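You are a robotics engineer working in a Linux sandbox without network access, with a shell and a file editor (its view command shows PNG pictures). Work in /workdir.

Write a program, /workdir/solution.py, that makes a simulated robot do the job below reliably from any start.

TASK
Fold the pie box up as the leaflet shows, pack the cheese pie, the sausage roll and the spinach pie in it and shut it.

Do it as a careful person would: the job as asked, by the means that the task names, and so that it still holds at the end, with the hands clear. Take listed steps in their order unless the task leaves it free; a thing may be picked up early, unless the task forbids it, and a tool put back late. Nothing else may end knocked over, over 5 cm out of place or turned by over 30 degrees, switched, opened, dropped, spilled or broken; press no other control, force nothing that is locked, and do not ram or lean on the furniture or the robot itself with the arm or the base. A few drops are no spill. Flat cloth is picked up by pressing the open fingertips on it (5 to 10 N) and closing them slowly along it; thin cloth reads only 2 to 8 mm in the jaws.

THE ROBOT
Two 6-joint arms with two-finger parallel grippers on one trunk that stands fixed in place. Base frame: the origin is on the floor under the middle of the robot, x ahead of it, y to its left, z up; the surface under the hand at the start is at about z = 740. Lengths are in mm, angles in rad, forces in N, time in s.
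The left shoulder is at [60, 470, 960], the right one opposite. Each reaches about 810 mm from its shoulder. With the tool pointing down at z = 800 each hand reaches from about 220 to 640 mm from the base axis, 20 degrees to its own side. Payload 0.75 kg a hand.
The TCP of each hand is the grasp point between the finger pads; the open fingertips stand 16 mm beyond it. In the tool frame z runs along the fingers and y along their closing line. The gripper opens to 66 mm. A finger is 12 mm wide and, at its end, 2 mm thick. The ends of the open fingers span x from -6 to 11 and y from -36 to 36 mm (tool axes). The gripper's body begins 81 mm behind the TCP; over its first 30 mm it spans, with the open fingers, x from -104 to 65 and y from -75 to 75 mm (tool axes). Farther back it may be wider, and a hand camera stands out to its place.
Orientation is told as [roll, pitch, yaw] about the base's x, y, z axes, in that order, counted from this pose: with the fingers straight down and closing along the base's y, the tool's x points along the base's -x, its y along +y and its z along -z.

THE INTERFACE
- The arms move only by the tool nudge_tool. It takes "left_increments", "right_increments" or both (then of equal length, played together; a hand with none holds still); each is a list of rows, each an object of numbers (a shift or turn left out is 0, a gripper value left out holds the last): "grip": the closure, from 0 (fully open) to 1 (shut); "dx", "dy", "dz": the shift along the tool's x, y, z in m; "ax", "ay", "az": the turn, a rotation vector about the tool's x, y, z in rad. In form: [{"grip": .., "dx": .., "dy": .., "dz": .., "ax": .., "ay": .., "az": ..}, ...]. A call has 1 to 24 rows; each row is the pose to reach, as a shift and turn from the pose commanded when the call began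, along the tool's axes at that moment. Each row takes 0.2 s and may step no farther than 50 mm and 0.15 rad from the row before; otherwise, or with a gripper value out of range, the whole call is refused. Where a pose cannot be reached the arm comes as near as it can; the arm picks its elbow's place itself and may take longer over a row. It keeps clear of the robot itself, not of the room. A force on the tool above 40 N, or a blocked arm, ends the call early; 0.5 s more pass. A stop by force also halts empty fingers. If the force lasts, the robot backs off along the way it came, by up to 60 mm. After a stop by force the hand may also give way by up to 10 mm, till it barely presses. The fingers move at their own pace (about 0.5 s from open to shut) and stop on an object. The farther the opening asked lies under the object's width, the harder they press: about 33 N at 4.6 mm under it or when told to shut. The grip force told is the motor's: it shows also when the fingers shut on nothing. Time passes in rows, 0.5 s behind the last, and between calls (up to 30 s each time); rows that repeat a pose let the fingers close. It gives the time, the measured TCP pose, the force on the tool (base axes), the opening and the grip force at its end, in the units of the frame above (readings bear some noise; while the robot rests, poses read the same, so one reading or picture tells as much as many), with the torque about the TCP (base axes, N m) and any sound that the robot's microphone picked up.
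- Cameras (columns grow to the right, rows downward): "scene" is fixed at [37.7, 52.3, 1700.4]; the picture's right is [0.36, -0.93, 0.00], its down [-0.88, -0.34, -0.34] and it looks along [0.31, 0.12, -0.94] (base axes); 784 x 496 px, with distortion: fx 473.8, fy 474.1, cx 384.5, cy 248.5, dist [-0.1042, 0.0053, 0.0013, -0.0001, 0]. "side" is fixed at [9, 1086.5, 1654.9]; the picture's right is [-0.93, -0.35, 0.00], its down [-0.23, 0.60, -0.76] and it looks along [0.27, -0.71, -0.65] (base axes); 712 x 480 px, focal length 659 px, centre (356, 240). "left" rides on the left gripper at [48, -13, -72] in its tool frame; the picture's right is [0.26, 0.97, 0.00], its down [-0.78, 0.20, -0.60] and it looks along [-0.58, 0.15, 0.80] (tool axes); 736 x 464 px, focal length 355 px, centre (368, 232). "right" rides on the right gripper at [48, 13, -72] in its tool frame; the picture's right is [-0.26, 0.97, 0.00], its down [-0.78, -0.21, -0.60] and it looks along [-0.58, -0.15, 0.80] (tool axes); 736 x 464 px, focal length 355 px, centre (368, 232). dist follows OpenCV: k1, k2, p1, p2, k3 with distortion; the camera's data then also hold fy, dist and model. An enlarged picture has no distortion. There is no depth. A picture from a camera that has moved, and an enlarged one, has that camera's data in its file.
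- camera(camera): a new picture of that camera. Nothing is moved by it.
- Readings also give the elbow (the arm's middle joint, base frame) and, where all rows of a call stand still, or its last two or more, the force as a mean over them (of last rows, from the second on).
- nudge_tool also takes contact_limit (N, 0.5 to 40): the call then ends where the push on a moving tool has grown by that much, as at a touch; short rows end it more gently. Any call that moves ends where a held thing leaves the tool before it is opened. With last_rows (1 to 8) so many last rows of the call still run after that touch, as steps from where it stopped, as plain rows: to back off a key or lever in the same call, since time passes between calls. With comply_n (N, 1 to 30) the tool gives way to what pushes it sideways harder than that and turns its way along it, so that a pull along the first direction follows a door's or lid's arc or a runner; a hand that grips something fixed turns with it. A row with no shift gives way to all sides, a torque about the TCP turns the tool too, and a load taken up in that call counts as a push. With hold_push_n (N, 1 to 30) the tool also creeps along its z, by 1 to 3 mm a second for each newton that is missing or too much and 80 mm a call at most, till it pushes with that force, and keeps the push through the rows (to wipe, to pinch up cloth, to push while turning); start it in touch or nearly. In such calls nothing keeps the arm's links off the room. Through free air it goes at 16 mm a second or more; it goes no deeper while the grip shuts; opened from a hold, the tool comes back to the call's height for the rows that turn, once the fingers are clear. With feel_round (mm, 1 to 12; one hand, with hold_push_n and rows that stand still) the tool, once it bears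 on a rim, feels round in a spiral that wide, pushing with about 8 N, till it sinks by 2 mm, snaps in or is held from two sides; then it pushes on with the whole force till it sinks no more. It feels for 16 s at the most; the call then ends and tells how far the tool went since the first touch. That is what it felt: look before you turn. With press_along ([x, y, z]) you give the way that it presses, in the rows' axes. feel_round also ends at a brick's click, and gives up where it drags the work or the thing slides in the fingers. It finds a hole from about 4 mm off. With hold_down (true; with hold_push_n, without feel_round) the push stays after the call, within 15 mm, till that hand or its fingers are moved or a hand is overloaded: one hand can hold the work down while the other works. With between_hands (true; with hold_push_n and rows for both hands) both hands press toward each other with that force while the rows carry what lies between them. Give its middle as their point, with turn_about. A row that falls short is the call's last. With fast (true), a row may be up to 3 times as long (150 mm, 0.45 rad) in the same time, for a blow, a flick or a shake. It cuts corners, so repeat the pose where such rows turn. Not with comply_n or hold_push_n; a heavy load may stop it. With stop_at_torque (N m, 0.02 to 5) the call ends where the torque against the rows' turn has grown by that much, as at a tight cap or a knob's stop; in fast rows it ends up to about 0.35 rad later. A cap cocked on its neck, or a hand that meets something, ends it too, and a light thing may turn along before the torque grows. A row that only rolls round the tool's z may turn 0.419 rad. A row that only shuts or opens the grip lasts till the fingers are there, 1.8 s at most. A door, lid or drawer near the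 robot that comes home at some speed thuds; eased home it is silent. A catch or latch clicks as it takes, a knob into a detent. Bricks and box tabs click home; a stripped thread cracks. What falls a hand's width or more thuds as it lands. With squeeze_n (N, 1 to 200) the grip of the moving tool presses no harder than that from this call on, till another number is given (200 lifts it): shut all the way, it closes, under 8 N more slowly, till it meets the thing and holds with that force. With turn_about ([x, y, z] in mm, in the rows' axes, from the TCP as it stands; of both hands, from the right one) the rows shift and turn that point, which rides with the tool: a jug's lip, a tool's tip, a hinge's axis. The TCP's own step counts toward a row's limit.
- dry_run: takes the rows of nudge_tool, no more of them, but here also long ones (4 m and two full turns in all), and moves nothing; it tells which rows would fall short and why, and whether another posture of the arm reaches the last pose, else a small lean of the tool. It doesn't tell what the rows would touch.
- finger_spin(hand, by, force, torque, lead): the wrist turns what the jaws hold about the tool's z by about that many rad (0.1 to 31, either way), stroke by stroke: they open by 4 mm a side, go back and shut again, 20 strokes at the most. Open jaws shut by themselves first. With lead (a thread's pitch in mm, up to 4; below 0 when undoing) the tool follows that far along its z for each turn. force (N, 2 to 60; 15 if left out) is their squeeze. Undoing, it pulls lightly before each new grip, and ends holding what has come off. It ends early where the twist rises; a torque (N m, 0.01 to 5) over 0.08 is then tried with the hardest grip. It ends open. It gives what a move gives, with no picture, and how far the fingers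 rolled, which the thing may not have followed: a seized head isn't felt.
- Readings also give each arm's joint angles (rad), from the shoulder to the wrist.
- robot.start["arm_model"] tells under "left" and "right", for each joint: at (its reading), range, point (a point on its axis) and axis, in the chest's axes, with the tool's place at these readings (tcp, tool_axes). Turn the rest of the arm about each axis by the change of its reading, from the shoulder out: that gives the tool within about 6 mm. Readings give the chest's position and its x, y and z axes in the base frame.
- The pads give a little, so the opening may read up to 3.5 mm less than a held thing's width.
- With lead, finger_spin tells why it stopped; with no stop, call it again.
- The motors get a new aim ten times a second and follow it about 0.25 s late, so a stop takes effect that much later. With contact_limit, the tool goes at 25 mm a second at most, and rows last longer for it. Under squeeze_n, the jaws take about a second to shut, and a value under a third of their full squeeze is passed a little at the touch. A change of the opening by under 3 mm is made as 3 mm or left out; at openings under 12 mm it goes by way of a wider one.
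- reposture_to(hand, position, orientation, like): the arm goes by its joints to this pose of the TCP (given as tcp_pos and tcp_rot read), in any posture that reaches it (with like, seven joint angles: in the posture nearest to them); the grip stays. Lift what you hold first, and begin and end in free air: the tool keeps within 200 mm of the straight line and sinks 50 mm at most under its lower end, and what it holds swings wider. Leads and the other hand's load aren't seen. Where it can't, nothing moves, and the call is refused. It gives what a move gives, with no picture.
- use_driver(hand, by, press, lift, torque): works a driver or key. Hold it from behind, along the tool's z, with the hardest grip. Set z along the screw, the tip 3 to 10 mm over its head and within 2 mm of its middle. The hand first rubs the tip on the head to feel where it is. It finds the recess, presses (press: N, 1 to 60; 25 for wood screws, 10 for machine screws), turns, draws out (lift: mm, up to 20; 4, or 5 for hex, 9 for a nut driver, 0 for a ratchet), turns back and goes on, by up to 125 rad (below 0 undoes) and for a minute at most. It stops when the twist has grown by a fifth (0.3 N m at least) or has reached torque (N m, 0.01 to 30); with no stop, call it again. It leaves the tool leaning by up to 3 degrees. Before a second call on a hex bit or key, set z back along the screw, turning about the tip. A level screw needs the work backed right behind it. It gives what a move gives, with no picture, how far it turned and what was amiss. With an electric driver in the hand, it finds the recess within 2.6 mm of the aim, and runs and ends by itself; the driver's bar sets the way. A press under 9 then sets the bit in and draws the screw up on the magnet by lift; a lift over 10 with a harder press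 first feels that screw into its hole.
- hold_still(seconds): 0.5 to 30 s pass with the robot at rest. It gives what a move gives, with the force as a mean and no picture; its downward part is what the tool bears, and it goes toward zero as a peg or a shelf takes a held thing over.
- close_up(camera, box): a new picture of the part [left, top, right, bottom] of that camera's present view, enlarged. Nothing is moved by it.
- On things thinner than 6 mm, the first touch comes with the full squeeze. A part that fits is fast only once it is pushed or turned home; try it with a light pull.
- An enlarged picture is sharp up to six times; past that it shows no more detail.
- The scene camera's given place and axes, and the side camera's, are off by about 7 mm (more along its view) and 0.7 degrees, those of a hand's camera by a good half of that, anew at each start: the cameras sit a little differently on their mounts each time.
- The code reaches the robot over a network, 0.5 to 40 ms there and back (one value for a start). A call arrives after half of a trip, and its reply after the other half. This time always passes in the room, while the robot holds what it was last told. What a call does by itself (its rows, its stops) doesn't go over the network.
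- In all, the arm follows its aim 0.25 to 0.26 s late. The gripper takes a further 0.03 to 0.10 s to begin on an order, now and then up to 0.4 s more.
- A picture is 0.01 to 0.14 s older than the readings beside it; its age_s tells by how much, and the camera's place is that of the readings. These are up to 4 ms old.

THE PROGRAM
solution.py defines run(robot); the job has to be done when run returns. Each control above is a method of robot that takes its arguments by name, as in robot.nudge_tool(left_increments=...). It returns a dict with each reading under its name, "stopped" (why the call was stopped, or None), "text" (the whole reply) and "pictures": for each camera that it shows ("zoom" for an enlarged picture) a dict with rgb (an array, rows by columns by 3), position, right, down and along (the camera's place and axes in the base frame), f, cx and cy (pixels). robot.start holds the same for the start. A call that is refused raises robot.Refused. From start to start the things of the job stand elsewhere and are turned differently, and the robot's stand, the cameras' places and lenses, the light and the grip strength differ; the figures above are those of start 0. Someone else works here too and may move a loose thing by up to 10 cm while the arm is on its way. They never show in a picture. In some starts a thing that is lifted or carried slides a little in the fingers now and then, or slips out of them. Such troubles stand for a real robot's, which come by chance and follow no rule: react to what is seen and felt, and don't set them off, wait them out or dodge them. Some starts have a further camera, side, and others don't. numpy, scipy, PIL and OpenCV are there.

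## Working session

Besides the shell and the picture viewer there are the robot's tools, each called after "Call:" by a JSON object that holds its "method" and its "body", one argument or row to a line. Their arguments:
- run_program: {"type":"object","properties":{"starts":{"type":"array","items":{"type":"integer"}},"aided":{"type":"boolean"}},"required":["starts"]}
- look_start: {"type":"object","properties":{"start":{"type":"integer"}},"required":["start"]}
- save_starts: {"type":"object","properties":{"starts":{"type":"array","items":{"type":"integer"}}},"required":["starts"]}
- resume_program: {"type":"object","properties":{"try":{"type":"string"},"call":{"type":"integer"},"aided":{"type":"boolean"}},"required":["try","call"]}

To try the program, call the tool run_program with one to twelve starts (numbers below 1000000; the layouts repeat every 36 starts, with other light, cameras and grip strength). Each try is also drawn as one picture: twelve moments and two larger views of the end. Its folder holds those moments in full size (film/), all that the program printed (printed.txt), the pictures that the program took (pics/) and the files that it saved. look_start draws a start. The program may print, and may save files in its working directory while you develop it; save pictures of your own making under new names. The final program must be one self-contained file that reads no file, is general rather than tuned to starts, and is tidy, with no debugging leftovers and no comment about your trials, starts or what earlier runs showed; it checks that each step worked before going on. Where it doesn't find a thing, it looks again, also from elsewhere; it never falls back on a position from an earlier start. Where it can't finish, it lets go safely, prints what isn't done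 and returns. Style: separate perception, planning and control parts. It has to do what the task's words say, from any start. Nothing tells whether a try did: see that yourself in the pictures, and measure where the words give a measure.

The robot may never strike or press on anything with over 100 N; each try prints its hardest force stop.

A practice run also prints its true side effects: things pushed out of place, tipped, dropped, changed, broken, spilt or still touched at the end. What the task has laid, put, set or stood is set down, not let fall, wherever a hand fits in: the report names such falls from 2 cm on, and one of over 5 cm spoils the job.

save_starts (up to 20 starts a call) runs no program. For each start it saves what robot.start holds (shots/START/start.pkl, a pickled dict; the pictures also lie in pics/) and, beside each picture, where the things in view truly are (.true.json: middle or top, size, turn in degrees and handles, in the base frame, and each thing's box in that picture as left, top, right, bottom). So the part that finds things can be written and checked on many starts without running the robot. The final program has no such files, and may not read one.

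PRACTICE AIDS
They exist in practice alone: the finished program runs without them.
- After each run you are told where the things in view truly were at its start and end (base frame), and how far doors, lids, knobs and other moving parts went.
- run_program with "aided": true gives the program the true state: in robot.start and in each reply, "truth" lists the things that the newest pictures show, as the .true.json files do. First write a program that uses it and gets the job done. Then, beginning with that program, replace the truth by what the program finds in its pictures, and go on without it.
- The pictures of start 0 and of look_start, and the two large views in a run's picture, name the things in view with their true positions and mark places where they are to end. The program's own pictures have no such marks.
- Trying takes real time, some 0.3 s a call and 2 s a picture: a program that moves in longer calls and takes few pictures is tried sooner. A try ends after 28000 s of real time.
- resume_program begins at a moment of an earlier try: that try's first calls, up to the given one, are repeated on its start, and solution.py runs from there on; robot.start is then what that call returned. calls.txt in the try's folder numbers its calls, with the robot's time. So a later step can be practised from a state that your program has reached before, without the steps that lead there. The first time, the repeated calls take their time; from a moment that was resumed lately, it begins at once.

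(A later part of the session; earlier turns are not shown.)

View /tmp/m.png

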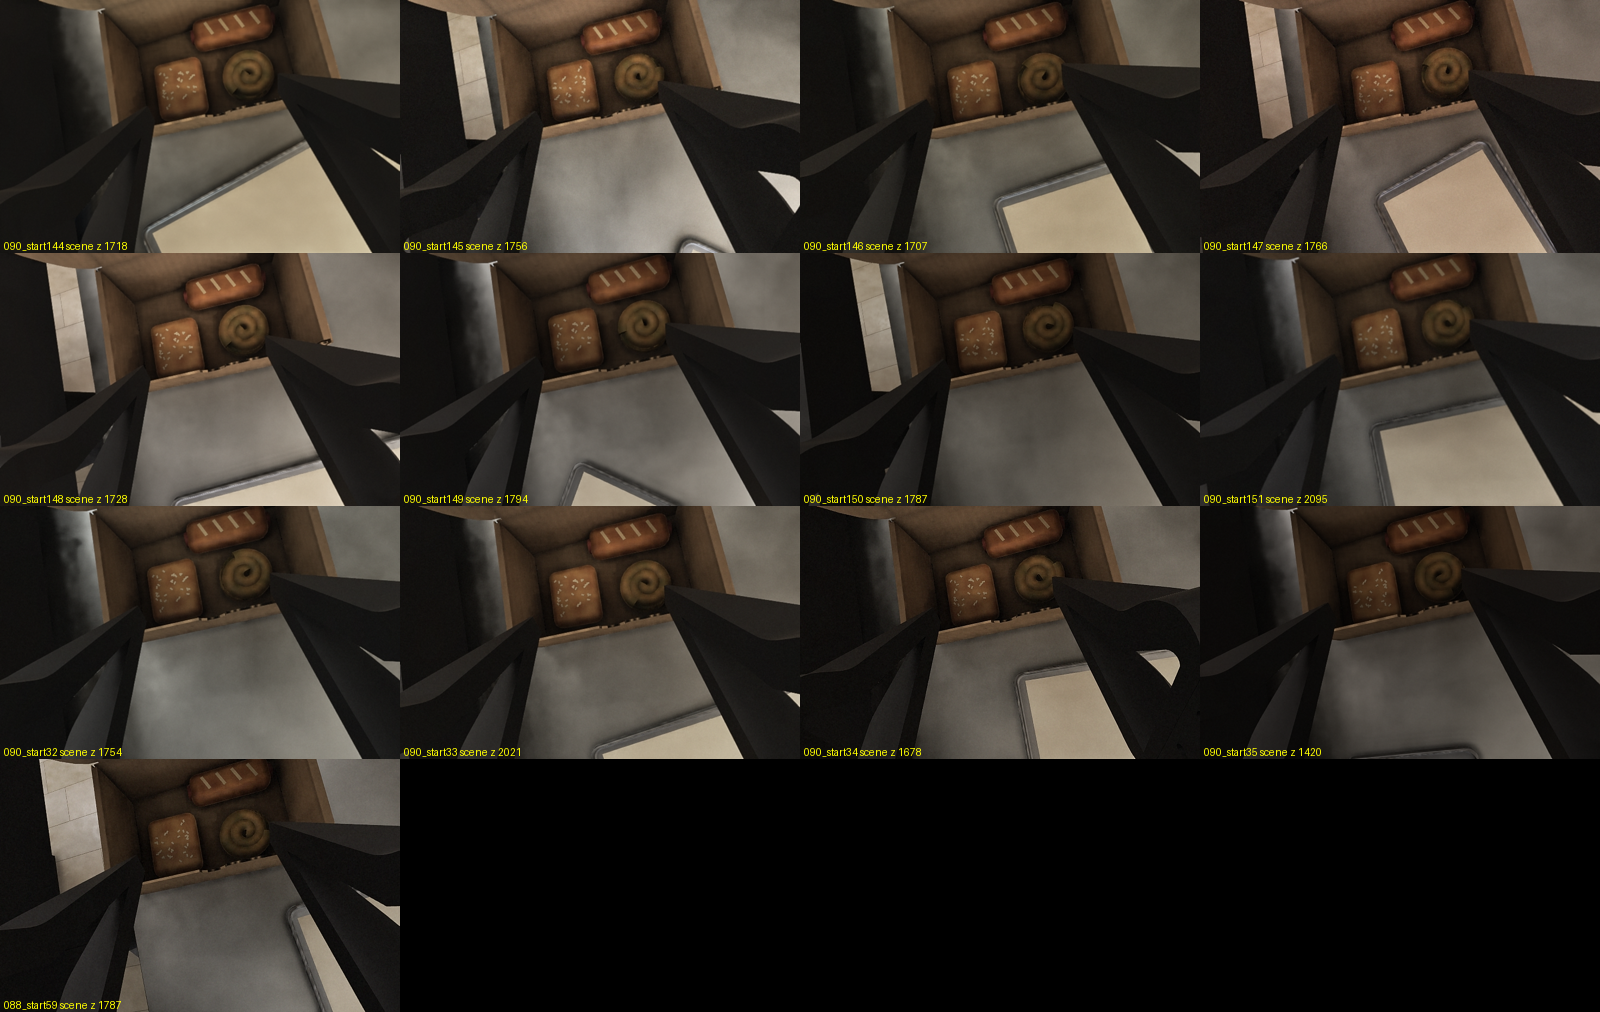

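Call:
{"method": "run_program", "body": {
  "starts": [152,153,154,155,156,157,164,165,166,168,170,179],
  "aided": false
}}

```text
start 152: the program ran to its end; ended at 903 s after 519 calls; force stops 0; side effects: none; picture: runs/091_start152/film.png
truly, at the start (base frame, mm): pie box middle [362.0, 20.0, 741.0], turned -126.0 degrees; cheese pie middle [600.0, -329.0, 754.0], turned 78.0 degrees; pie box inside top [365.0, 18.0, 742.0], turned -126.0 degrees; sausage roll middle [514.0, -311.0, 755.0], turned 78.0 degrees; spinach pie middle [428.0, -293.0, 754.0], turned 78.0 degrees; pie box back wall middle [436.0, -33.0, 741.0], turned to -0.0 degrees (shut 90.0, open 0.0); pie box front wall middle [288.0, 72.0, 741.0], turned to 0.0 degrees (shut 90.0, open 0.0); pie box right outer wall middle [290.0, -80.0, 741.0], turned to -0.0 degrees (shut 90.0, open 0.0); pie box right back ear middle [368.0, -125.0, 741.0], turned to 0.0 degrees (shut 90.0, open 0.0); pie box right front ear middle [223.0, -22.0, 741.0], turned to -0.0 degrees (shut 90.0, open 0.0); pie box right wall top middle [270.0, -108.0, 741.0], turned to 0.0 degrees (shut 90.0, open 0.0); pie box left outer wall middle [433.0, 120.0, 741.0], turned to -0.0 degrees (shut 90.0, open 0.0); pie box left back ear middle [501.0, 61.0, 741.0], turned to 0.0 degrees (shut 90.0, open 0.0); pie box left front ear middle [356.0, 165.0, 741.0], turned to -0.0 degrees (shut 90.0, open 0.0); pastry tray middle [514.0, -311.0, 744.0], turned 78.0 degrees; pie box right inner wall middle [251.0, -136.0, 741.0], turned to 0.0 degrees (shut 90.0, open 0.0)
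truly, at the end (base frame, mm): pie box middle [370.0, 151.0, 741.0], turned -85.0 degrees; cheese pie middle [354.0, 188.0, 752.0], turned -176.0 degrees; pie box inside top [374.0, 151.0, 742.0], turned -85.0 degrees; sausage roll middle [413.0, 122.0, 753.0], turned -85.0 degrees; spinach pie middle [359.0, 113.0, 752.0], turned -125.0 degrees; pie box left wall top middle [362.0, 239.0, 805.0], turned to 89.4 degrees (shut 90.0, open 0.0); pie box left outer wall middle [362.0, 242.0, 773.0], turned to 89.6 degrees (shut 90.0, open 0.0); pie box left lid wing middle [363.0, 232.0, 779.0], turned to 91.9 degrees (shut 90.0, open 0.0); pie box left front ear middle [330.0, 236.0, 772.0], turned to 89.5 degrees (shut 90.0, open 0.0); pie box left inner wall middle [362.0, 237.0, 774.0], turned to 89.9 degrees (shut 90.0, open 0.0); pie box left back ear middle [394.0, 242.0, 771.0], turned to 89.5 degrees (shut 90.0, open 0.0); pastry tray middle [514.0, -311.0, 744.0], turned 78.0 degrees; dehumidifier fan middle [530.0, -740.0, 910.0], turned to -0.0 degrees (shut 0.0, open 360.0); pie box lid middle [371.0, 151.0, 803.0], turned to 91.5 degrees (shut 90.0, open 0.0); pie box front wall middle [311.0, 146.0, 773.0], turned to 89.4 degrees (shut 90.0, open 0.0); pie box tuck flap middle [314.0, 146.0, 772.0], turned to 88.1 degrees (shut 90.0, open 0.0)
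truly, parts that move: pie box back wall turns from 90 (shut) to 0 (open) degrees: -0 at the start, -0 to 147 on the way, 90.6 at the end; pie box front wall turns from 90 (shut) to 0 (open) degrees: 0 at the start, 0 to 143.5 on the way, 89.4 at the end; pie box right outer wall turns from 90 (shut) to 0 (open) degrees: -0 at the start, -1.1 to 90.4 on the way, 89.6 at the end; pie box right back ear turns from 90 (shut) to 0 (open) degrees: 0 at the start, -18.9 to 158.3 on the way, 89.6 at the end; pie box right front ear turns from 90 (shut) to 0 (open) degrees: -0 at the start, -6.4 to 152.7 on the way, 89.5 at the end; pie box right wall top turns from 90 (shut) to 0 (open) degrees: 0 at the start, -0.2 to 102.4 on the way, 88.8 at the end; pie box left outer wall turns from 90 (shut) to 0 (open) degrees: -0 at the start, -0.1 to 90.4 on the way, 89.6 at the end; pie box left back ear turns from 90 (shut) to 0 (open) degrees: 0 at the start, -23.3 to 157.9 on the way, 89.5 at the end
The box is folded, packed and shut.

start 153: the program ran to its end; ended at 1041 s after 589 calls; force stops 0; side effects: none; picture: runs/091_start153/film.png
truly, at the start (base frame, mm): pie box middle [384.0, 315.0, 741.0], turned -69.0 degrees; cheese pie middle [409.0, -136.0, 754.0], turned -29.0 degrees; pie box inside top [387.0, 316.0, 742.0], turned -69.0 degrees; sausage roll middle [452.0, -59.0, 755.0], turned -29.0 degrees; spinach pie middle [495.0, 18.0, 754.0], turned -29.0 degrees; pie box back wall middle [468.0, 347.0, 741.0], turned to -0.0 degrees (shut 90.0, open 0.0); pie box right back ear middle [507.0, 240.0, 741.0], turned to 0.0 degrees (shut 90.0, open 0.0); pie box lid middle [552.0, 379.0, 741.0], turned to -0.0 degrees (shut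 90.0, open 0.0); pie box left back ear middle [426.0, 453.0, 741.0], turned to 0.0 degrees (shut 90.0, open 0.0); pie box right outer wall middle [428.0, 200.0, 741.0], turned to -0.0 degrees (shut 90.0, open 0.0); pastry tray middle [452.0, -59.0, 744.0], turned -29.0 degrees; pie box right lid wing middle [591.0, 280.0, 741.0], turned to 0.0 degrees (shut 90.0, open 0.0); pie box right front ear middle [341.0, 176.0, 741.0], turned to -0.0 degrees (shut 90.0, open 0.0); pie box left outer wall middle [340.0, 429.0, 741.0], turned to -0.0 degrees (shut 90.0, open 0.0); pie box right wall top middle [440.0, 168.0, 741.0], turned to 0.0 degrees (shut 90.0, open 0.0); pie box front wall middle [299.0, 282.0, 741.0], turned to 0.0 degrees (shut 90.0, open 0.0)
truly, at the end (base frame, mm): pie box middle [347.0, 163.0, 741.0], turned -91.0 degrees; cheese pie middle [338.0, 197.0, 752.0], turned 176.0 degrees; pie box inside top [351.0, 163.0, 742.0], turned -91.0 degrees; sausage roll middle [387.0, 126.0, 753.0], turned -90.0 degrees; spinach pie middle [334.0, 124.0, 752.0], turned -120.0 degrees; dehumidifier fan middle [530.0, -490.0, 910.0], turned to -0.0 degrees (shut 0.0, open 360.0); dehumidifier switch middle [402.0, -670.0, 915.0], turned to -0.0 degrees (shut 0.0, open 56.0); pie box left wall top middle [348.0, 251.0, 805.0], turned to 87.5 degrees (shut 90.0, open 0.0); pie box left outer wall middle [348.0, 254.0, 773.0], turned to 89.6 degrees (shut 90.0, open 0.0); pie box left lid wing middle [348.0, 245.0, 779.0], turned to 90.2 degrees (shut 90.0, open 0.0); pie box left front ear middle [315.0, 252.0, 772.0], turned to 89.5 degrees (shut 90.0, open 0.0); pie box left inner wall middle [348.0, 249.0, 774.0], turned to 91.9 degrees (shut 90.0, open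 0.0); pie box left back ear middle [380.0, 251.0, 771.0], turned to 89.5 degrees (shut 90.0, open 0.0); pie box lid middle [347.0, 163.0, 803.0], turned to 90.9 degrees (shut 90.0, open 0.0); pie box tuck flap middle [290.0, 163.0, 773.0], turned to 88.7 degrees (shut 90.0, open 0.0); pie box front wall middle [288.0, 163.0, 773.0], turned to 89.4 degrees (shut 90.0, open 0.0)
truly, parts that move: pie box back wall turns from 90 (shut) to 0 (open) degrees: -0 at the start, -0 to 148.1 on the way, 90.6 at the end; pie box right back ear turns from 90 (shut) to 0 (open) degrees: 0 at the start, -8.1 to 161.9 on the way, 89.5 at the end; pie box lid turns from 90 (shut) to 0 (open) degrees: -0 at the start, -1 to 91.5 on the way, 90.9 at the end; pie box left back ear turns from 90 (shut) to 0 (open) degrees: 0 at the start, -25.7 to 155.9 on the way, 89.5 at the end; pie box right outer wall turns from 90 (shut) to 0 (open) degrees: -0 at the start, -4.3 to 90.4 on the way, 89.6 at the end; pie box right lid wing turns from 90 (shut) to 0 (open) degrees: 0 at the start, 0 to 156.4 on the way, 92.7 at the end; pie box right front ear turns from 90 (shut) to 0 (open) degrees: -0 at the start, -6.4 to 149.2 on the way, 89.5 at the end; pie box left outer wall turns from 90 (shut) to 0 (open) degrees: -0 at the start, -0 to 90.4 on the way, 89.6 at the end
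Could not pack the cheese pie: there is no room for the box
The box is folded, packed and shut.

start 154: the program ran to its end; ended at 895 s after 519 calls; force stops 0; side effects: none; picture: runs/091_start154/film.png
truly, at the start (base frame, mm): pie box middle [351.0, 91.0, 741.0], turned -81.0 degrees; cheese pie middle [305.0, -238.0, 754.0], turned -109.0 degrees; pie box inside top [355.0, 91.0, 742.0], turned -81.0 degrees; sausage roll middle [388.0, -267.0, 755.0], turned -109.0 degrees; spinach pie middle [471.0, -296.0, 754.0], turned -109.0 degrees; pastry tray middle [388.0, -267.0, 744.0], turned -109.0 degrees; pie box right inner wall middle [379.0, -98.0, 741.0], turned to 0.0 degrees (shut 90.0, open 0.0); pie box front wall middle [262.0, 77.0, 741.0], turned to 0.0 degrees (shut 90.0, open 0.0); pie box back wall middle [440.0, 104.0, 741.0], turned to -0.0 degrees (shut 90.0, open 0.0); pie box right outer wall middle [369.0, -31.0, 741.0], turned to -0.0 degrees (shut 90.0, open 0.0); pie box left outer wall middle [333.0, 212.0, 741.0], turned to -0.0 degrees (shut 90.0, open 0.0); pie box right wall top middle [374.0, -65.0, 741.0], turned to 0.0 degrees (shut 90.0, open 0.0); pie box right front ear middle [280.0, -36.0, 741.0], turned to -0.0 degrees (shut 90.0, open 0.0); pie box left front ear middle [246.0, 191.0, 741.0], turned to -0.0 degrees (shut 90.0, open 0.0); pie box right back ear middle [456.0, -9.0, 741.0], turned to 0.0 degrees (shut 90.0, open 0.0); pie box left back ear middle [422.0, 217.0, 741.0], turned to 0.0 degrees (shut 90.0, open 0.0)
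truly, at the end (base frame, mm): pie box middle [362.0, 155.0, 741.0], turned -85.0 degrees; cheese pie middle [347.0, 192.0, 752.0], turned 3.0 degrees; pie box inside top [366.0, 155.0, 742.0], turned -85.0 degrees; sausage roll middle [403.0, 127.0, 753.0], turned 98.0 degrees; spinach pie middle [353.0, 115.0, 752.0], turned 45.0 degrees; pie box left wall top middle [354.0, 243.0, 805.0], turned to 88.6 degrees (shut 90.0, open 0.0); pie box left outer wall middle [354.0, 245.0, 773.0], turned to 89.6 degrees (shut 90.0, open 0.0); pie box left lid wing middle [354.0, 236.0, 779.0], turned to 91.2 degrees (shut 90.0, open 0.0); pie box left inner wall middle [354.0, 240.0, 774.0], turned to 90.8 degrees (shut 90.0, open 0.0); pie box left front ear middle [321.0, 240.0, 772.0], turned to 89.5 degrees (shut 90.0, open 0.0); pie box left back ear middle [386.0, 246.0, 771.0], turned to 89.5 degrees (shut 90.0, open 0.0); pastry tray middle [388.0, -267.0, 744.0], turned -109.0 degrees; dehumidifier fan middle [530.0, -740.0, 910.0], turned to -0.0 degrees (shut 0.0, open 360.0); pie box lid middle [362.0, 155.0, 803.0], turned to 91.4 degrees (shut 90.0, open 0.0); pie box front wall middle [303.0, 150.0, 773.0], turned to 89.4 degrees (shut 90.0, open 0.0); pie box tuck flap middle [305.0, 150.0, 772.0], turned to 88.1 degrees (shut 90.0, open 0.0)
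truly, parts that move: pie box right inner wall turns from 90 (shut) to 0 (open) degrees: 0 at the start, 0 to 102.3 on the way, 88.8 at the end; pie box front wall turns from 90 (shut) to 0 (open) degrees: 0 at the start, 0 to 145 on the way, 89.4 at the end; pie box back wall turns from 90 (shut) to 0 (open) degrees: -0 at the start, -0 to 147.4 on the way, 90.6 at the end; pie box right outer wall turns from 90 (shut) to 0 (open) degrees: -0 at the start, -2.7 to 90.4 on the way, 89.6 at the end; pie box left outer wall turns from 90 (shut) to 0 (open) degrees: -0 at the start, -0.7 to 90.4 on the way, 89.6 at the end; pie box right wall top turns from 90 (shut) to 0 (open) degrees: 0 at the start, -0.1 to 102.1 on the way, 90.5 at the end; pie box right front ear turns from 90 (shut) to 0 (open) degrees: -0 at the start, -8.5 to 149.8 on the way, 89.5 at the end; pie box left front ear turns from 90 (shut) to 0 (open) degrees: -0 at the start, -27 to 152.6 on the way, 89.5 at the end
The box is folded, packed and shut.

start 155: the program ran to its end; ended at 925 s after 532 calls; force stops 0; side effects: none; picture: runs/091_start155/film.png
truly, at the start (base frame, mm): pie box middle [346.0, 309.0, 741.0], turned -81.0 degrees; cheese pie middle [367.0, -141.0, 754.0], turned -70.0 degrees; pie box inside top [350.0, 310.0, 742.0], turned -81.0 degrees; sausage roll middle [450.0, -110.0, 755.0], turned -70.0 degrees; spinach pie middle [533.0, -80.0, 754.0], turned -70.0 degrees; pastry tray middle [450.0, -110.0, 744.0], turned -70.0 degrees; pie box right inner wall middle [375.0, 121.0, 741.0], turned to 0.0 degrees (shut 90.0, open 0.0); pie box right wall top middle [370.0, 154.0, 741.0], turned to 0.0 degrees (shut 90.0, open 0.0);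 pie box right outer wall middle [365.0, 188.0, 741.0], turned to -0.0 degrees (shut 90.0, open 0.0); pie box right front ear middle [276.0, 183.0, 741.0], turned to -0.0 degrees (shut 90.0, open 0.0); pie box right back ear middle [451.0, 210.0, 741.0], turned to 0.0 degrees (shut 90.0, open 0.0); pie box front wall middle [257.0, 295.0, 741.0], turned to 0.0 degrees (shut 90.0, open 0.0); pie box back wall middle [435.0, 324.0, 741.0], turned to -0.0 degrees (shut 90.0, open 0.0); pie box right lid wing middle [541.0, 232.0, 741.0], turned to 0.0 degrees (shut 90.0, open 0.0); pie box lid middle [523.0, 338.0, 741.0], turned to -0.0 degrees (shut 90.0, open 0.0); pie box left outer wall middle [326.0, 431.0, 741.0], turned to -0.0 degrees (shut 90.0, open 0.0)
truly, at the end (base frame, mm): pie box middle [375.0, 150.0, 741.0], turned -85.0 degrees; cheese pie middle [361.0, 185.0, 752.0], turned 4.0 degrees; pie box inside top [379.0, 150.0, 742.0], turned -85.0 degrees; sausage roll middle [418.0, 121.0, 753.0], turned 94.0 degrees; spinach pie middle [366.0, 110.0, 752.0], turned -158.0 degrees; dehumidifier fan middle [530.0, -540.0, 910.0], turned to -0.0 degrees (shut 0.0, open 360.0); pie box left wall top middle [367.0, 238.0, 805.0], turned to 88.2 degrees (shut 90.0, open 0.0); pie box left outer wall middle [367.0, 240.0, 773.0], turned to 89.6 degrees (shut 90.0, open 0.0); pie box left lid wing middle [367.0, 231.0, 780.0], turned to 90.7 degrees (shut 90.0, open 0.0); pie box left front ear middle [334.0, 235.0, 772.0], turned to 89.5 degrees (shut 90.0, open 0.0); pie box left inner wall middle [367.0, 235.0, 774.0], turned to 91.1 degrees (shut 90.0, open 0.0); pie box left back ear middle [399.0, 241.0, 771.0], turned to 89.5 degrees (shut 90.0, open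 0.0); pie box lid middle [375.0, 150.0, 804.0], turned to 89.7 degrees (shut 90.0, open 0.0); pie box tuck flap middle [318.0, 145.0, 775.0], turned to 89.9 degrees (shut 90.0, open 0.0); pie box front wall middle [316.0, 144.0, 773.0], turned to 89.4 degrees (shut 90.0, open 0.0); pie box back wall middle [433.0, 155.0, 773.0], turned to 90.9 degrees (shut 90.0, open 0.0)
truly, parts that move: pie box right inner wall turns from 90 (shut) to 0 (open) degrees: 0 at the start, 0 to 108.2 on the way, 91.7 at the end; pie box right wall top turns from 90 (shut) to 0 (open) degrees: 0 at the start, -0.2 to 91.1 on the way, 87.6 at the end; pie box right outer wall turns from 90 (shut) to 0 (open) degrees: -0 at the start, -2.8 to 90.4 on the way, 89.6 at the end; pie box right front ear turns from 90 (shut) to 0 (open) degrees: -0 at the start, -6.8 to 148.3 on the way, 89.5 at the end; pie box right back ear turns from 90 (shut) to 0 (open) degrees: 0 at the start, -19.9 to 159.2 on the way, 89.5 at the end; pie box front wall turns from 90 (shut) to 0 (open) degrees: 0 at the start, 0 to 144.1 on the way, 89.4 at the end; pie box back wall turns from 90 (shut) to 0 (open) degrees: -0 at the start, -0.1 to 147.5 on the way, 90.9 at the end; pie box right lid wing turns from 90 (shut) to 0 (open) degrees: 0 at the start, 0 to 156.4 on the way, 92.7 at the end
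The box is folded, packed and shut.

start 156: the program ran to its end; ended at 965 s after 562 calls; force stops 0; side effects: none; picture: runs/091_start156/film.png
truly, at the start (base frame, mm): pie box middle [372.0, 93.0, 741.0], turned -66.0 degrees; cheese pie middle [406.0, -176.0, 756.0], turned -169.0 degrees; pie box inside top [375.0, 94.0, 742.0], turned -66.0 degrees; sausage roll middle [423.0, -263.0, 756.0], turned -169.0 degrees; spinach pie middle [439.0, -349.0, 754.0], turned -169.0 degrees; pie box front wall middle [290.0, 55.0, 741.0], turned to 0.0 degrees (shut 90.0, open 0.0); pie box left front ear middle [243.0, 160.0, 741.0], turned to 0.0 degrees (shut 90.0, open 0.0); pie box left outer wall middle [321.0, 205.0, 741.0], turned to 0.0 degrees (shut 90.0, open 0.0); pie box back wall middle [454.0, 130.0, 741.0], turned to -0.1 degrees (shut 90.0, open 0.0); pastry tray middle [423.0, -263.0, 745.0], turned -169.0 degrees; pie box right front ear middle [338.0, -48.0, 741.0], turned to 0.0 degrees (shut 90.0, open 0.0); pie box right outer wall middle [423.0, -19.0, 741.0], turned to 0.1 degrees (shut 90.0, open 0.0); pie box left wall top middle [306.0, 236.0, 741.0], turned to -0.0 degrees (shut 90.0, open 0.0); pie box left back ear middle [405.0, 234.0, 741.0], turned to -0.0 degrees (shut 90.0, open 0.0); pie box right wall top middle [437.0, -51.0, 741.0], turned to -0.2 degrees (shut 90.0, open 0.0); pie box right back ear middle [500.0, 25.0, 741.0], turned to -0.0 degrees (shut 90.0, open 0.0)
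truly, at the end (base frame, mm): pie box middle [378.0, 153.0, 741.0], turned -84.0 degrees; cheese pie middle [360.0, 189.0, 752.0], turned 7.0 degrees; pie box inside top [382.0, 153.0, 742.0], turned -84.0 degrees; sausage roll middle [421.0, 125.0, 753.0], turned 97.0 degrees; spinach pie middle [366.0, 114.0, 752.0], turned 0.0 degrees; pie box left wall top middle [368.0, 241.0, 805.0], turned to 88.8 degrees (shut 90.0, open 0.0); pie box left outer wall middle [368.0, 243.0, 773.0], turned to 89.6 degrees (shut 90.0, open 0.0); pie box left lid wing middle [368.0, 234.0, 779.0], turned to 90.6 degrees (shut 90.0, open 0.0); pie box left front ear middle [335.0, 237.0, 772.0], turned to 89.5 degrees (shut 90.0, open 0.0); pie box left inner wall middle [368.0, 238.0, 774.0], turned to 90.5 degrees (shut 90.0, open 0.0); dehumidifier fan middle [530.0, -690.0, 910.0], turned to -0.0 degrees (shut 0.0, open 360.0); pie box left back ear middle [400.0, 244.0, 771.0], turned to 89.5 degrees (shut 90.0, open 0.0); pastry tray middle [423.0, -275.0, 744.0], turned -170.0 degrees; pie box lid middle [378.0, 153.0, 803.0], turned to 91.4 degrees (shut 90.0, open 0.0); pie box front wall middle [319.0, 146.0, 773.0], turned to 89.4 degrees (shut 90.0, open 0.0); pie box tuck flap middle [321.0, 146.0, 772.0], turned to 88.2 degrees (shut 90.0, open 0.0)
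truly, parts that move: pie box front wall turns from 90 (shut) to 0 (open) degrees: 0 at the start, 0 to 144.3 on the way, 89.4 at the end; pie box left front ear turns from 90 (shut) to 0 (open) degrees: 0 at the start, -27.3 to 157.7 on the way, 89.5 at the end; pie box left outer wall turns from 90 (shut) to 0 (open) degrees: 0 at the start, -0.5 to 90.4 on the way, 89.6 at the end; pie box back wall turns from 90 (shut) to 0 (open) degrees: -0.1 at the start, -0.1 to 147.1 on the way, 90.7 at the end; pie box right front ear turns from 90 (shut) to 0 (open) degrees: 0 at the start, -7.2 to 152.9 on the way, 89.5 at the end; pie box right outer wall turns from 90 (shut) to 0 (open) degrees: 0.1 at the start, -0 to 90.4 on the way, 89.6 at the end; pie box left wall top turns from 90 (shut) to 0 (open) degrees: -0 at the start, -0.3 to 103.5 on the way, 88.8 at the end; pie box left back ear turns from 90 (shut) to 0 (open) degrees: -0 at the start, -25.4 to 154.6 on the way, 89.5 at the end
The box is folded, packed and shut.

start 157: the program ran to its end; ended at 958 s after 553 calls; force stops 0; side effects: none; picture: runs/091_start157/film.png
truly, at the start (base frame, mm): pie box middle [361.0, 277.0, 741.0], turned -72.0 degrees; cheese pie middle [384.0, -72.0, 754.0], turned 161.0 degrees; pie box inside top [365.0, 278.0, 742.0], turned -72.0 degrees; sausage roll middle [354.0, -155.0, 755.0], turned 161.0 degrees; spinach pie middle [325.0, -238.0, 754.0], turned 161.0 degrees; pastry tray middle [354.0, -155.0, 744.0], turned 161.0 degrees; pie box back wall middle [448.0, 304.0, 741.0], turned to -0.0 degrees (shut 90.0, open 0.0); pie box left back ear middle [412.0, 413.0, 741.0], turned to 0.0 degrees (shut 90.0, open 0.0);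 pie box right back ear middle [480.0, 194.0, 741.0], turned to 0.0 degrees (shut 90.0, open 0.0); pie box lid middle [533.0, 331.0, 741.0], turned to -0.0 degrees (shut 90.0, open 0.0); pie box left outer wall middle [324.0, 394.0, 741.0], turned to -0.0 degrees (shut 90.0, open 0.0); pie box right outer wall middle [398.0, 159.0, 741.0], turned to -0.0 degrees (shut 90.0, open 0.0); pie box front wall middle [275.0, 249.0, 741.0], turned to 0.0 degrees (shut 90.0, open 0.0); pie box left wall top middle [314.0, 427.0, 741.0], turned to 0.0 degrees (shut 90.0, open 0.0); pie box left lid wing middle [502.0, 433.0, 741.0], turned to 0.0 degrees (shut 90.0, open 0.0); pie box right lid wing middle [566.0, 229.0, 741.0], turned to 0.0 degrees (shut 90.0, open 0.0)
truly, at the end (base frame, mm): pie box middle [375.0, 150.0, 741.0], turned -84.0 degrees; cheese pie middle [356.0, 185.0, 752.0], turned 5.0 degrees; pie box inside top [379.0, 150.0, 742.0], turned -84.0 degrees; sausage roll middle [417.0, 124.0, 753.0], turned 96.0 degrees; spinach pie middle [366.0, 111.0, 752.0], turned -56.0 degrees; dehumidifier fan middle [530.0, -590.0, 910.0], turned to -0.0 degrees (shut 0.0, open 360.0); pie box left wall top middle [366.0, 238.0, 805.0], turned to 88.0 degrees (shut 90.0, open 0.0); pie box left outer wall middle [365.0, 240.0, 773.0], turned to 89.6 degrees (shut 90.0, open 0.0); pie box left lid wing middle [366.0, 231.0, 779.0], turned to 91.5 degrees (shut 90.0, open 0.0); pie box left front ear middle [333.0, 235.0, 772.0], turned to 89.5 degrees (shut 90.0, open 0.0); pie box left inner wall middle [366.0, 235.0, 774.0], turned to 91.4 degrees (shut 90.0, open 0.0); pie box left back ear middle [398.0, 241.0, 771.0], turned to 89.5 degrees (shut 90.0, open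 0.0); dehumidifier switch middle [401.0, -770.0, 915.0], turned to -0.0 degrees (shut 0.0, open 56.0); pie box lid middle [375.0, 150.0, 803.0], turned to 91.1 degrees (shut 90.0, open 0.0); pie box front wall middle [316.0, 144.0, 773.0], turned to 89.4 degrees (shut 90.0, open 0.0); pie box tuck flap middle [318.0, 144.0, 772.0], turned to 88.5 degrees (shut 90.0, open 0.0)
truly, parts that move: pie box back wall turns from 90 (shut) to 0 (open) degrees: -0 at the start, -0 to 148.2 on the way, 91 at the end; pie box left back ear turns from 90 (shut) to 0 (open) degrees: 0 at the start, -27.3 to 154.3 on the way, 89.5 at the end; pie box right back ear turns from 90 (shut) to 0 (open) degrees: 0 at the start, -21.6 to 154.6 on the way, 89.5 at the end; pie box lid turns from 90 (shut) to 0 (open) degrees: -0 at the start, -1 to 91.1 on the way, 91.1 at the end; pie box left outer wall turns from 90 (shut) to 0 (open) degrees: -0 at the start, -0.1 to 90.4 on the way, 89.6 at the end; pie box right outer wall turns from 90 (shut) to 0 (open) degrees: -0 at the start, -3.2 to 90.4 on the way, 89.6 at the end; pie box front wall turns from 90 (shut) to 0 (open) degrees: 0 at the start, 0 to 144.3 on the way, 89.4 at the end; pie box left wall top turns from 90 (shut) to 0 (open) degrees: 0 at the start, -0.3 to 102.2 on the way, 88 at the end
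Could not pack the cheese pie: there is no room for the box
The box is folded, packed and shut.

start 164: the program ran to its end; ended at 909 s after 527 calls; force stops 0; side effects: none; picture: runs/091_start164/film.png
truly, at the start (base frame, mm): pie box middle [380.0, 226.0, 741.0], turned -64.0 degrees; cheese pie middle [300.0, -294.0, 754.0], turned -21.0 degrees; pie box inside top [384.0, 228.0, 742.0], turned -64.0 degrees; sausage roll middle [332.0, -213.0, 755.0], turned -21.0 degrees; spinach pie middle [364.0, -131.0, 754.0], turned -21.0 degrees; pie box front wall middle [300.0, 186.0, 741.0], turned to 0.0 degrees (shut 90.0, open 0.0); pie box right front ear middle [352.0, 84.0, 741.0], turned to -0.0 degrees (shut 90.0, open 0.0); pie box right outer wall middle [435.0, 116.0, 741.0], turned to -0.0 degrees (shut 90.0, open 0.0); pastry tray middle [332.0, -213.0, 744.0], turned -21.0 degrees; pie box right wall top middle [450.0, 85.0, 741.0], turned to 0.0 degrees (shut 90.0, open 0.0); pie box left front ear middle [250.0, 289.0, 741.0], turned to -0.0 degrees (shut 90.0, open 0.0); pie box right inner wall middle [465.0, 55.0, 741.0], turned to 0.0 degrees (shut 90.0, open 0.0); pie box back wall middle [462.0, 266.0, 741.0], turned to -0.0 degrees (shut 90.0, open 0.0); pie box left outer wall middle [326.0, 336.0, 741.0], turned to -0.0 degrees (shut 90.0, open 0.0); pie box right back ear middle [511.0, 163.0, 741.0], turned to 0.0 degrees (shut 90.0, open 0.0); pie box left wall top middle [310.0, 367.0, 741.0], turned to 0.0 degrees (shut 90.0, open 0.0)
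truly, at the end (base frame, mm): pie box middle [376.0, 153.0, 741.0], turned -85.0 degrees; cheese pie middle [358.0, 191.0, 752.0], turned -175.0 degrees; pie box inside top [380.0, 154.0, 742.0], turned -85.0 degrees; sausage roll middle [414.0, 126.0, 753.0], turned -84.0 degrees; spinach pie middle [363.0, 117.0, 752.0], turned 118.0 degrees; dehumidifier fan middle [530.0, -640.0, 910.0], turned to -0.0 degrees (shut 0.0, open 360.0); pie box left wall top middle [367.0, 242.0, 805.0], turned to 88.2 degrees (shut 90.0, open 0.0); pie box left outer wall middle [367.0, 244.0, 773.0], turned to 89.6 degrees (shut 90.0, open 0.0); pie box left lid wing middle [368.0, 235.0, 779.0], turned to 91.5 degrees (shut 90.0, open 0.0); pie box left front ear middle [334.0, 238.0, 772.0], turned to 89.5 degrees (shut 90.0, open 0.0); pie box left inner wall middle [367.0, 239.0, 774.0], turned to 91.1 degrees (shut 90.0, open 0.0); pie box left back ear middle [399.0, 245.0, 771.0], turned to 89.5 degrees (shut 90.0, open 0.0); pastry tray middle [332.0, -213.0, 744.0], turned -21.0 degrees; pie box lid middle [376.0, 153.0, 803.0], turned to 91.5 degrees (shut 90.0, open 0.0); pie box front wall middle [317.0, 148.0, 773.0], turned to 89.4 degrees (shut 90.0, open 0.0); pie box tuck flap middle [319.0, 148.0, 772.0], turned to 88.1 degrees (shut 90.0, open 0.0)
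truly, parts that move: pie box front wall turns from 90 (shut) to 0 (open) degrees: 0 at the start, 0 to 144.4 on the way, 89.4 at the end; pie box right front ear turns from 90 (shut) to 0 (open) degrees: -0 at the start, -7.4 to 150.1 on the way, 89.5 at the end; pie box right outer wall turns from 90 (shut) to 0 (open) degrees: -0 at the start, -0.6 to 90.4 on the way, 89.6 at the end; pie box right wall top turns from 90 (shut) to 0 (open) degrees: 0 at the start, -0.1 to 102.5 on the way, 88 at the end; pie box left front ear turns from 90 (shut) to 0 (open) degrees: -0 at the start, -27.2 to 154.1 on the way, 89.5 at the end; pie box right inner wall turns from 90 (shut) to 0 (open) degrees: 0 at the start, 0 to 108.2 on the way, 91.4 at the end; pie box back wall turns from 90 (shut) to 0 (open) degrees: -0 at the start, -0 to 148.1 on the way, 90.6 at the end; pie box left outer wall turns from 90 (shut) to 0 (open) degrees: -0 at the start, -0.6 to 90.4 on the way, 89.6 at the end
The box is folded, packed and shut.

start 165: the program ran to its end; ended at 979 s after 568 calls; force stops 0; side effects: none; picture: runs/091_start165/film.png
truly, at the start (base frame, mm): pie box middle [425.0, 272.0, 741.0], turned -82.0 degrees; cheese pie middle [377.0, -40.0, 754.0], turned -102.0 degrees; pie box inside top [429.0, 273.0, 742.0], turned -82.0 degrees; sausage roll middle [463.0, -58.0, 755.0], turned -102.0 degrees; spinach pie middle [549.0, -76.0, 754.0], turned -102.0 degrees; pastry tray middle [463.0, -58.0, 744.0], turned -102.0 degrees; pie box left back ear middle [497.0, 398.0, 741.0], turned to 0.0 degrees (shut 90.0, open 0.0); pie box left outer wall middle [408.0, 394.0, 741.0], turned to -0.0 degrees (shut 90.0, open 0.0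); pie box left wall top middle [403.0, 428.0, 741.0], turned to 0.0 degrees (shut 90.0, open 0.0); pie box left inner wall middle [398.0, 462.0, 741.0], turned to 0.0 degrees (shut 90.0, open 0.0); pie box back wall middle [515.0, 285.0, 741.0], turned to -0.0 degrees (shut 90.0, open 0.0); pie box right inner wall middle [451.0, 83.0, 741.0], turned to 0.0 degrees (shut 90.0, open 0.0); pie box left front ear middle [321.0, 373.0, 741.0], turned to -0.0 degrees (shut 90.0, open 0.0); pie box left lid wing middle [590.0, 403.0, 741.0], turned to 0.0 degrees (shut 90.0, open 0.0); pie box right wall top middle [447.0, 117.0, 741.0], turned to 0.0 degrees (shut 90.0, open 0.0); pie box right front ear middle [353.0, 147.0, 741.0], turned to -0.0 degrees (shut 90.0, open 0.0)
truly, at the end (base frame, mm): pie box middle [384.0, 162.0, 741.0], turned -87.0 degrees; cheese pie middle [369.0, 198.0, 752.0], turned 1.0 degrees; pie box inside top [388.0, 163.0, 742.0], turned -87.0 degrees; sausage roll middle [425.0, 130.0, 753.0], turned 95.0 degrees; spinach pie middle [372.0, 125.0, 752.0], turned 173.0 degrees; dehumidifier fan middle [580.0, -540.0, 910.0], turned to -0.0 degrees (shut 0.0, open 360.0); pie box left wall top middle [379.0, 251.0, 805.0], turned to 87.8 degrees (shut 90.0, open 0.0); pie box left outer wall middle [379.0, 253.0, 773.0], turned to 89.6 degrees (shut 90.0, open 0.0); pie box left front ear middle [346.0, 249.0, 772.0], turned to 89.5 degrees (shut 90.0, open 0.0); pie box left lid wing middle [379.0, 245.0, 779.0], turned to 90.4 degrees (shut 90.0, open 0.0); pie box left inner wall middle [379.0, 248.0, 774.0], turned to 91.5 degrees (shut 90.0, open 0.0); pie box left back ear middle [411.0, 253.0, 771.0], turned to 89.5 degrees (shut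 90.0, open 0.0); pie box lid middle [385.0, 162.0, 803.0], turned to 91.2 degrees (shut 90.0, open 0.0); pie box front wall middle [326.0, 159.0, 773.0], turned to 89.4 degrees (shut 90.0, open 0.0); pie box tuck flap middle [328.0, 159.0, 772.0], turned to 88.4 degrees (shut 90.0, open 0.0); pie box back wall middle [442.0, 166.0, 773.0], turned to 90.9 degrees (shut 90.0, open 0.0)
truly, parts that move: pie box left back ear turns from 90 (shut) to 0 (open) degrees: 0 at the start, -24.8 to 155.6 on the way, 89.5 at the end; pie box left outer wall turns from 90 (shut) to 0 (open) degrees: -0 at the start, -0.6 to 90.4 on the way, 89.6 at the end; pie box left wall top turns from 90 (shut) to 0 (open) degrees: 0 at the start, -0.3 to 103.7 on the way, 87.8 at the end; pie box left inner wall turns from 90 (shut) to 0 (open) degrees: 0 at the start, 0 to 108 on the way, 91.5 at the end; pie box back wall turns from 90 (shut) to 0 (open) degrees: -0 at the start, -0 to 147.7 on the way, 90.9 at the end; pie box right inner wall turns from 90 (shut) to 0 (open) degrees: 0 at the start, 0 to 101.8 on the way, 90.4 at the end; pie box left front ear turns from 90 (shut) to 0 (open) degrees: -0 at the start, -27.7 to 152.2 on the way, 89.5 at the end; pie box left lid wing turns from 90 (shut) to 0 (open) degrees: 0 at the start, 0 to 152.7 on the way, 90.4 at the end
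Could not raise the back wall: there is no room for the box
The box is folded, packed and shut.

start 166: the program ran to its end; ended at 869 s after 513 calls; force stops 0; side effects: none; picture: runs/091_start166/film.png
truly, at the start (base frame, mm): pie box middle [352.0, 182.0, 741.0], turned -101.0 degrees; cheese pie middle [443.0, -127.0, 754.0], turned -174.0 degrees; pie box inside top [356.0, 181.0, 742.0], turned -101.0 degrees; sausage roll middle [452.0, -215.0, 755.0], turned -174.0 degrees; spinach pie middle [462.0, -302.0, 754.0], turned -174.0 degrees; pastry tray middle [452.0, -215.0, 744.0], turned -174.0 degrees; pie box right inner wall middle [318.0, -6.0, 741.0], turned to 0.0 degrees (shut 90.0, open 0.0); pie box right wall top middle [324.0, 27.0, 741.0], turned to 0.0 degrees (shut 90.0, open 0.0); pie box right outer wall middle [330.0, 61.0, 741.0], turned to -0.0 degrees (shut 90.0, open 0.0); pie box front wall middle [264.0, 198.0, 741.0], turned to 0.0 degrees (shut 90.0, open 0.0); pie box right front ear middle [244.0, 85.0, 741.0], turned to -0.0 degrees (shut 90.0, open 0.0); pie box right back ear middle [419.0, 53.0, 741.0], turned to 0.0 degrees (shut 90.0, open 0.0); pie box back wall middle [442.0, 165.0, 741.0], turned to -0.0 degrees (shut 90.0, open 0.0); pie box right lid wing middle [511.0, 44.0, 741.0], turned to 0.0 degrees (shut 90.0, open 0.0); pie box left outer wall middle [375.0, 303.0, 741.0], turned to -0.0 degrees (shut 90.0, open 0.0); pie box left front ear middle [286.0, 310.0, 741.0], turned to -0.0 degrees (shut 90.0, open 0.0)
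truly, at the end (base frame, mm): pie box middle [375.0, 150.0, 741.0], turned -85.0 degrees; cheese pie middle [359.0, 185.0, 752.0], turned 4.0 degrees; pie box inside top [379.0, 151.0, 742.0], turned -85.0 degrees; sausage roll middle [416.0, 125.0, 753.0], turned 95.0 degrees; spinach pie middle [361.0, 111.0, 752.0], turned -21.0 degrees; dehumidifier fan middle [530.0, -640.0, 910.0], turned to -0.0 degrees (shut 0.0, open 360.0); pie box left wall top middle [367.0, 239.0, 805.0], turned to 88.6 degrees (shut 90.0, open 0.0); pie box left outer wall middle [367.0, 241.0, 773.0], turned to 89.6 degrees (shut 90.0, open 0.0); pie box left lid wing middle [368.0, 232.0, 779.0], turned to 91.6 degrees (shut 90.0, open 0.0); pie box left front ear middle [334.0, 236.0, 772.0], turned to 89.5 degrees (shut 90.0, open 0.0); pie box left inner wall middle [367.0, 236.0, 774.0], turned to 90.8 degrees (shut 90.0, open 0.0); pie box left back ear middle [399.0, 241.0, 771.0], turned to 89.5 degrees (shut 90.0, open 0.0); pie box lid middle [375.0, 150.0, 803.0], turned to 91.5 degrees (shut 90.0, open 0.0); pastry tray middle [452.0, -215.0, 744.0], turned -174.0 degrees; dehumidifier switch middle [401.0, -820.0, 915.0], turned to -0.0 degrees (shut 0.0, open 56.0); pie box front wall middle [316.0, 145.0, 773.0], turned to 89.4 degrees (shut 90.0, open 0.0)
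truly, parts that move: pie box right inner wall turns from 90 (shut) to 0 (open) degrees: 0 at the start, 0 to 104.8 on the way, 91 at the end; pie box right wall top turns from 90 (shut) to 0 (open) degrees: 0 at the start, -0.2 to 102.7 on the way, 88.4 at the end; pie box right outer wall turns from 90 (shut) to 0 (open) degrees: -0 at the start, -3.1 to 90.4 on the way, 89.6 at the end; pie box front wall turns from 90 (shut) to 0 (open) degrees: 0 at the start, 0 to 144.4 on the way, 89.4 at the end; pie box right front ear turns from 90 (shut) to 0 (open) degrees: -0 at the start, -7.3 to 149.9 on the way, 89.5 at the end; pie box right back ear turns from 90 (shut) to 0 (open) degrees: 0 at the start, -20.7 to 159 on the way, 89.5 at the end; pie box back wall turns from 90 (shut) to 0 (open) degrees: -0 at the start, -0 to 147.9 on the way, 90.6 at the end; pie box right lid wing turns from 90 (shut) to 0 (open) degrees: 0 at the start, 0 to 152.3 on the way, 90.3 at the end
The box is folded, packed and shut.

start 168: the program ran to its end; ended at 1031 s after 604 calls; force stops 0; side effects: none; picture: runs/091_start168/film.png
truly, at the start (base frame, mm): pie box middle [361.0, 330.0, 741.0], turned -67.0 degrees; cheese pie middle [538.0, 36.0, 754.0], turned 149.0 degrees; pie box inside top [364.0, 331.0, 742.0], turned -67.0 degrees; sausage roll middle [492.0, -39.0, 755.0], turned 149.0 degrees; spinach pie middle [446.0, -114.0, 754.0], turned 149.0 degrees; pie box front wall middle [278.0, 294.0, 741.0], turned to 0.0 degrees (shut 90.0, open 0.0); pie box right outer wall middle [409.0, 217.0, 741.0], turned to -0.0 degrees (shut 90.0, open 0.0); pie box back wall middle [444.0, 366.0, 741.0], turned to -0.0 degrees (shut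 90.0, open 0.0); pie box right front ear middle [324.0, 190.0, 741.0], turned to -0.0 degrees (shut 90.0, open 0.0); pie box right back ear middle [488.0, 260.0, 741.0], turned to 0.0 degrees (shut 90.0, open 0.0); pie box right wall top middle [423.0, 186.0, 741.0], turned to 0.0 degrees (shut 90.0, open 0.0); pie box left outer wall middle [312.0, 443.0, 741.0], turned to -0.0 degrees (shut 90.0, open 0.0); pastry tray middle [492.0, -39.0, 744.0], turned 149.0 degrees; pie box left front ear middle [233.0, 400.0, 741.0], turned to -0.0 degrees (shut 90.0, open 0.0); pie box right inner wall middle [436.0, 154.0, 741.0], turned to 0.0 degrees (shut 90.0, open 0.0); pie box left back ear middle [397.0, 470.0, 741.0], turned to 0.0 degrees (shut 90.0, open 0.0)
truly, at the end (base frame, mm): pie box middle [371.0, 158.0, 741.0], turned -85.0 degrees; cheese pie middle [356.0, 195.0, 751.0], turned 3.0 degrees; pie box inside top [375.0, 158.0, 742.0], turned -85.0 degrees; sausage roll middle [413.0, 130.0, 753.0], turned 94.0 degrees; spinach pie middle [359.0, 120.0, 752.0], turned -72.0 degrees; dehumidifier fan middle [530.0, -490.0, 910.0], turned to -0.0 degrees (shut 0.0, open 360.0); dehumidifier switch middle [402.0, -670.0, 915.0], turned to -0.0 degrees (shut 0.0, open 56.0); pie box left wall top middle [363.0, 246.0, 805.0], turned to 88.2 degrees (shut 90.0, open 0.0); pie box left outer wall middle [362.0, 248.0, 773.0], turned to 89.6 degrees (shut 90.0, open 0.0); pie box left lid wing middle [363.0, 240.0, 779.0], turned to 90.2 degrees (shut 90.0, open 0.0); pie box left inner wall middle [363.0, 243.0, 774.0], turned to 91.2 degrees (shut 90.0, open 0.0); pie box left front ear middle [330.0, 243.0, 772.0], turned to 89.5 degrees (shut 90.0, open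 0.0); pie box left back ear middle [395.0, 249.0, 771.0], turned to 89.5 degrees (shut 90.0, open 0.0); pie box lid middle [371.0, 158.0, 803.0], turned to 91.5 degrees (shut 90.0, open 0.0); pie box front wall middle [312.0, 152.0, 773.0], turned to 89.4 degrees (shut 90.0, open 0.0); pie box tuck flap middle [314.0, 152.0, 772.0], turned to 88.1 degrees (shut 90.0, open 0.0)
truly, parts that move: pie box front wall turns from 90 (shut) to 0 (open) degrees: 0 at the start, 0 to 143.3 on the way, 89.4 at the end; pie box right outer wall turns from 90 (shut) to 0 (open) degrees: -0 at the start, -3.4 to 90.4 on the way, 89.6 at the end; pie box back wall turns from 90 (shut) to 0 (open) degrees: -0 at the start, -0 to 147.6 on the way, 90.6 at the end; pie box right front ear turns from 90 (shut) to 0 (open) degrees: -0 at the start, -6.4 to 148.5 on the way, 89.5 at the end; pie box right back ear turns from 90 (shut) to 0 (open) degrees: 0 at the start, -20.2 to 159.3 on the way, 89.5 at the end; pie box right wall top turns from 90 (shut) to 0 (open) degrees: 0 at the start, -0.2 to 103.3 on the way, 89.6 at the end; pie box left outer wall turns from 90 (shut) to 0 (open) degrees: -0 at the start, -0.6 to 90.4 on the way, 89.6 at the end; pie box left front ear turns from 90 (shut) to 0 (open) degrees: -0 at the start, -27.7 to 154.8 on the way, 89.5 at the end
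Could not pack the cheese pie: stopped in row 5 (right hand): the held thing left the tool; the commanded pose is now the measured one
The box is folded, packed and shut.

start 170: the program ran to its end; ended at 916 s after 529 calls; force stops 0; side effects: none; picture: runs/091_start170/film.png
truly, at the start (base frame, mm): pie box middle [338.0, 122.0, 741.0], turned -57.0 degrees; cheese pie middle [304.0, -261.0, 754.0], turned -101.0 degrees; pie box inside top [342.0, 125.0, 742.0], turned -57.0 degrees; sausage roll middle [391.0, -277.0, 755.0], turned -101.0 degrees; spinach pie middle [477.0, -293.0, 754.0], turned -101.0 degrees; pastry tray middle [391.0, -277.0, 744.0], turned -101.0 degrees; pie box front wall middle [263.0, 73.0, 741.0], turned to 0.0 degrees (shut 90.0, open 0.0); pie box right front ear middle [326.0, -22.0, 741.0], turned to -0.0 degrees (shut 90.0, open 0.0); pie box left front ear middle [201.0, 170.0, 741.0], turned to -0.0 degrees (shut 90.0, open 0.0); pie box right outer wall middle [405.0, 19.0, 741.0], turned to -0.0 degrees (shut 90.0, open 0.0); pie box left outer wall middle [271.0, 226.0, 741.0], turned to -0.0 degrees (shut 90.0, open 0.0); pie box right wall top middle [424.0, -10.0, 741.0], turned to 0.0 degrees (shut 90.0, open 0.0); pie box back wall middle [414.0, 172.0, 741.0], turned to -0.0 degrees (shut 90.0, open 0.0); pie box left wall top middle [253.0, 254.0, 741.0], turned to 0.0 degrees (shut 90.0, open 0.0); pie box right back ear middle [475.0, 75.0, 741.0], turned to 0.0 degrees (shut 90.0, open 0.0); pie box right inner wall middle [442.0, -38.0, 741.0], turned to 0.0 degrees (shut 90.0, open 0.0)
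truly, at the end (base frame, mm): pie box middle [379.0, 152.0, 741.0], turned -86.0 degrees; cheese pie middle [363.0, 189.0, 752.0], turned 3.0 degrees; pie box inside top [383.0, 152.0, 742.0], turned -86.0 degrees; sausage roll middle [415.0, 127.0, 753.0], turned 91.0 degrees; spinach pie middle [372.0, 116.0, 752.0], turned 58.0 degrees; pie box left wall top middle [372.0, 240.0, 805.0], turned to 89.1 degrees (shut 90.0, open 0.0); pie box left outer wall middle [372.0, 242.0, 773.0], turned to 89.6 degrees (shut 90.0, open 0.0); pie box left front ear middle [340.0, 238.0, 772.0], turned to 89.5 degrees (shut 90.0, open 0.0); pie box left lid wing middle [373.0, 233.0, 779.0], turned to 92.2 degrees (shut 90.0, open 0.0); pie box left inner wall middle [373.0, 237.0, 774.0], turned to 90.2 degrees (shut 90.0, open 0.0); pie box left back ear middle [405.0, 242.0, 771.0], turned to 89.5 degrees (shut 90.0, open 0.0); pastry tray middle [391.0, -277.0, 744.0], turned -101.0 degrees; dehumidifier fan middle [480.0, -740.0, 910.0], turned to -0.0 degrees (shut 0.0, open 360.0); pie box lid middle [379.0, 152.0, 803.0], turned to 91.5 degrees (shut 90.0, open 0.0); pie box front wall middle [320.0, 147.0, 773.0], turned to 89.4 degrees (shut 90.0, open 0.0); pie box tuck flap middle [322.0, 147.0, 772.0], turned to 88.1 degrees (shut 90.0, open 0.0)
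truly, parts that move: pie box front wall turns from 90 (shut) to 0 (open) degrees: 0 at the start, 0 to 144.9 on the way, 89.4 at the end; pie box right front ear turns from 90 (shut) to 0 (open) degrees: -0 at the start, -8.4 to 150.9 on the way, 89.5 at the end; pie box left front ear turns from 90 (shut) to 0 (open) degrees: -0 at the start, -27.3 to 154.3 on the way, 89.5 at the end; pie box right outer wall turns from 90 (shut) to 0 (open) degrees: -0 at the start, -1.1 to 90.4 on the way, 89.6 at the end; pie box left outer wall turns from 90 (shut) to 0 (open) degrees: -0 at the start, -0.4 to 90.4 on the way, 89.6 at the end; pie box right wall top turns from 90 (shut) to 0 (open) degrees: 0 at the start, -0.5 to 103.3 on the way, 89.3 at the end; pie box back wall turns from 90 (shut) to 0 (open) degrees: -0 at the start, -0 to 148.2 on the way, 90.6 at the end; pie box left wall top turns from 90 (shut) to 0 (open) degrees: 0 at the start, -0.3 to 103.3 on the way, 89.1 at the end
The box is folded, packed and shut.

start 179: the program ran to its end; ended at 950 s after 569 calls; force stops 0; side effects: none; picture: runs/091_start179/film.png
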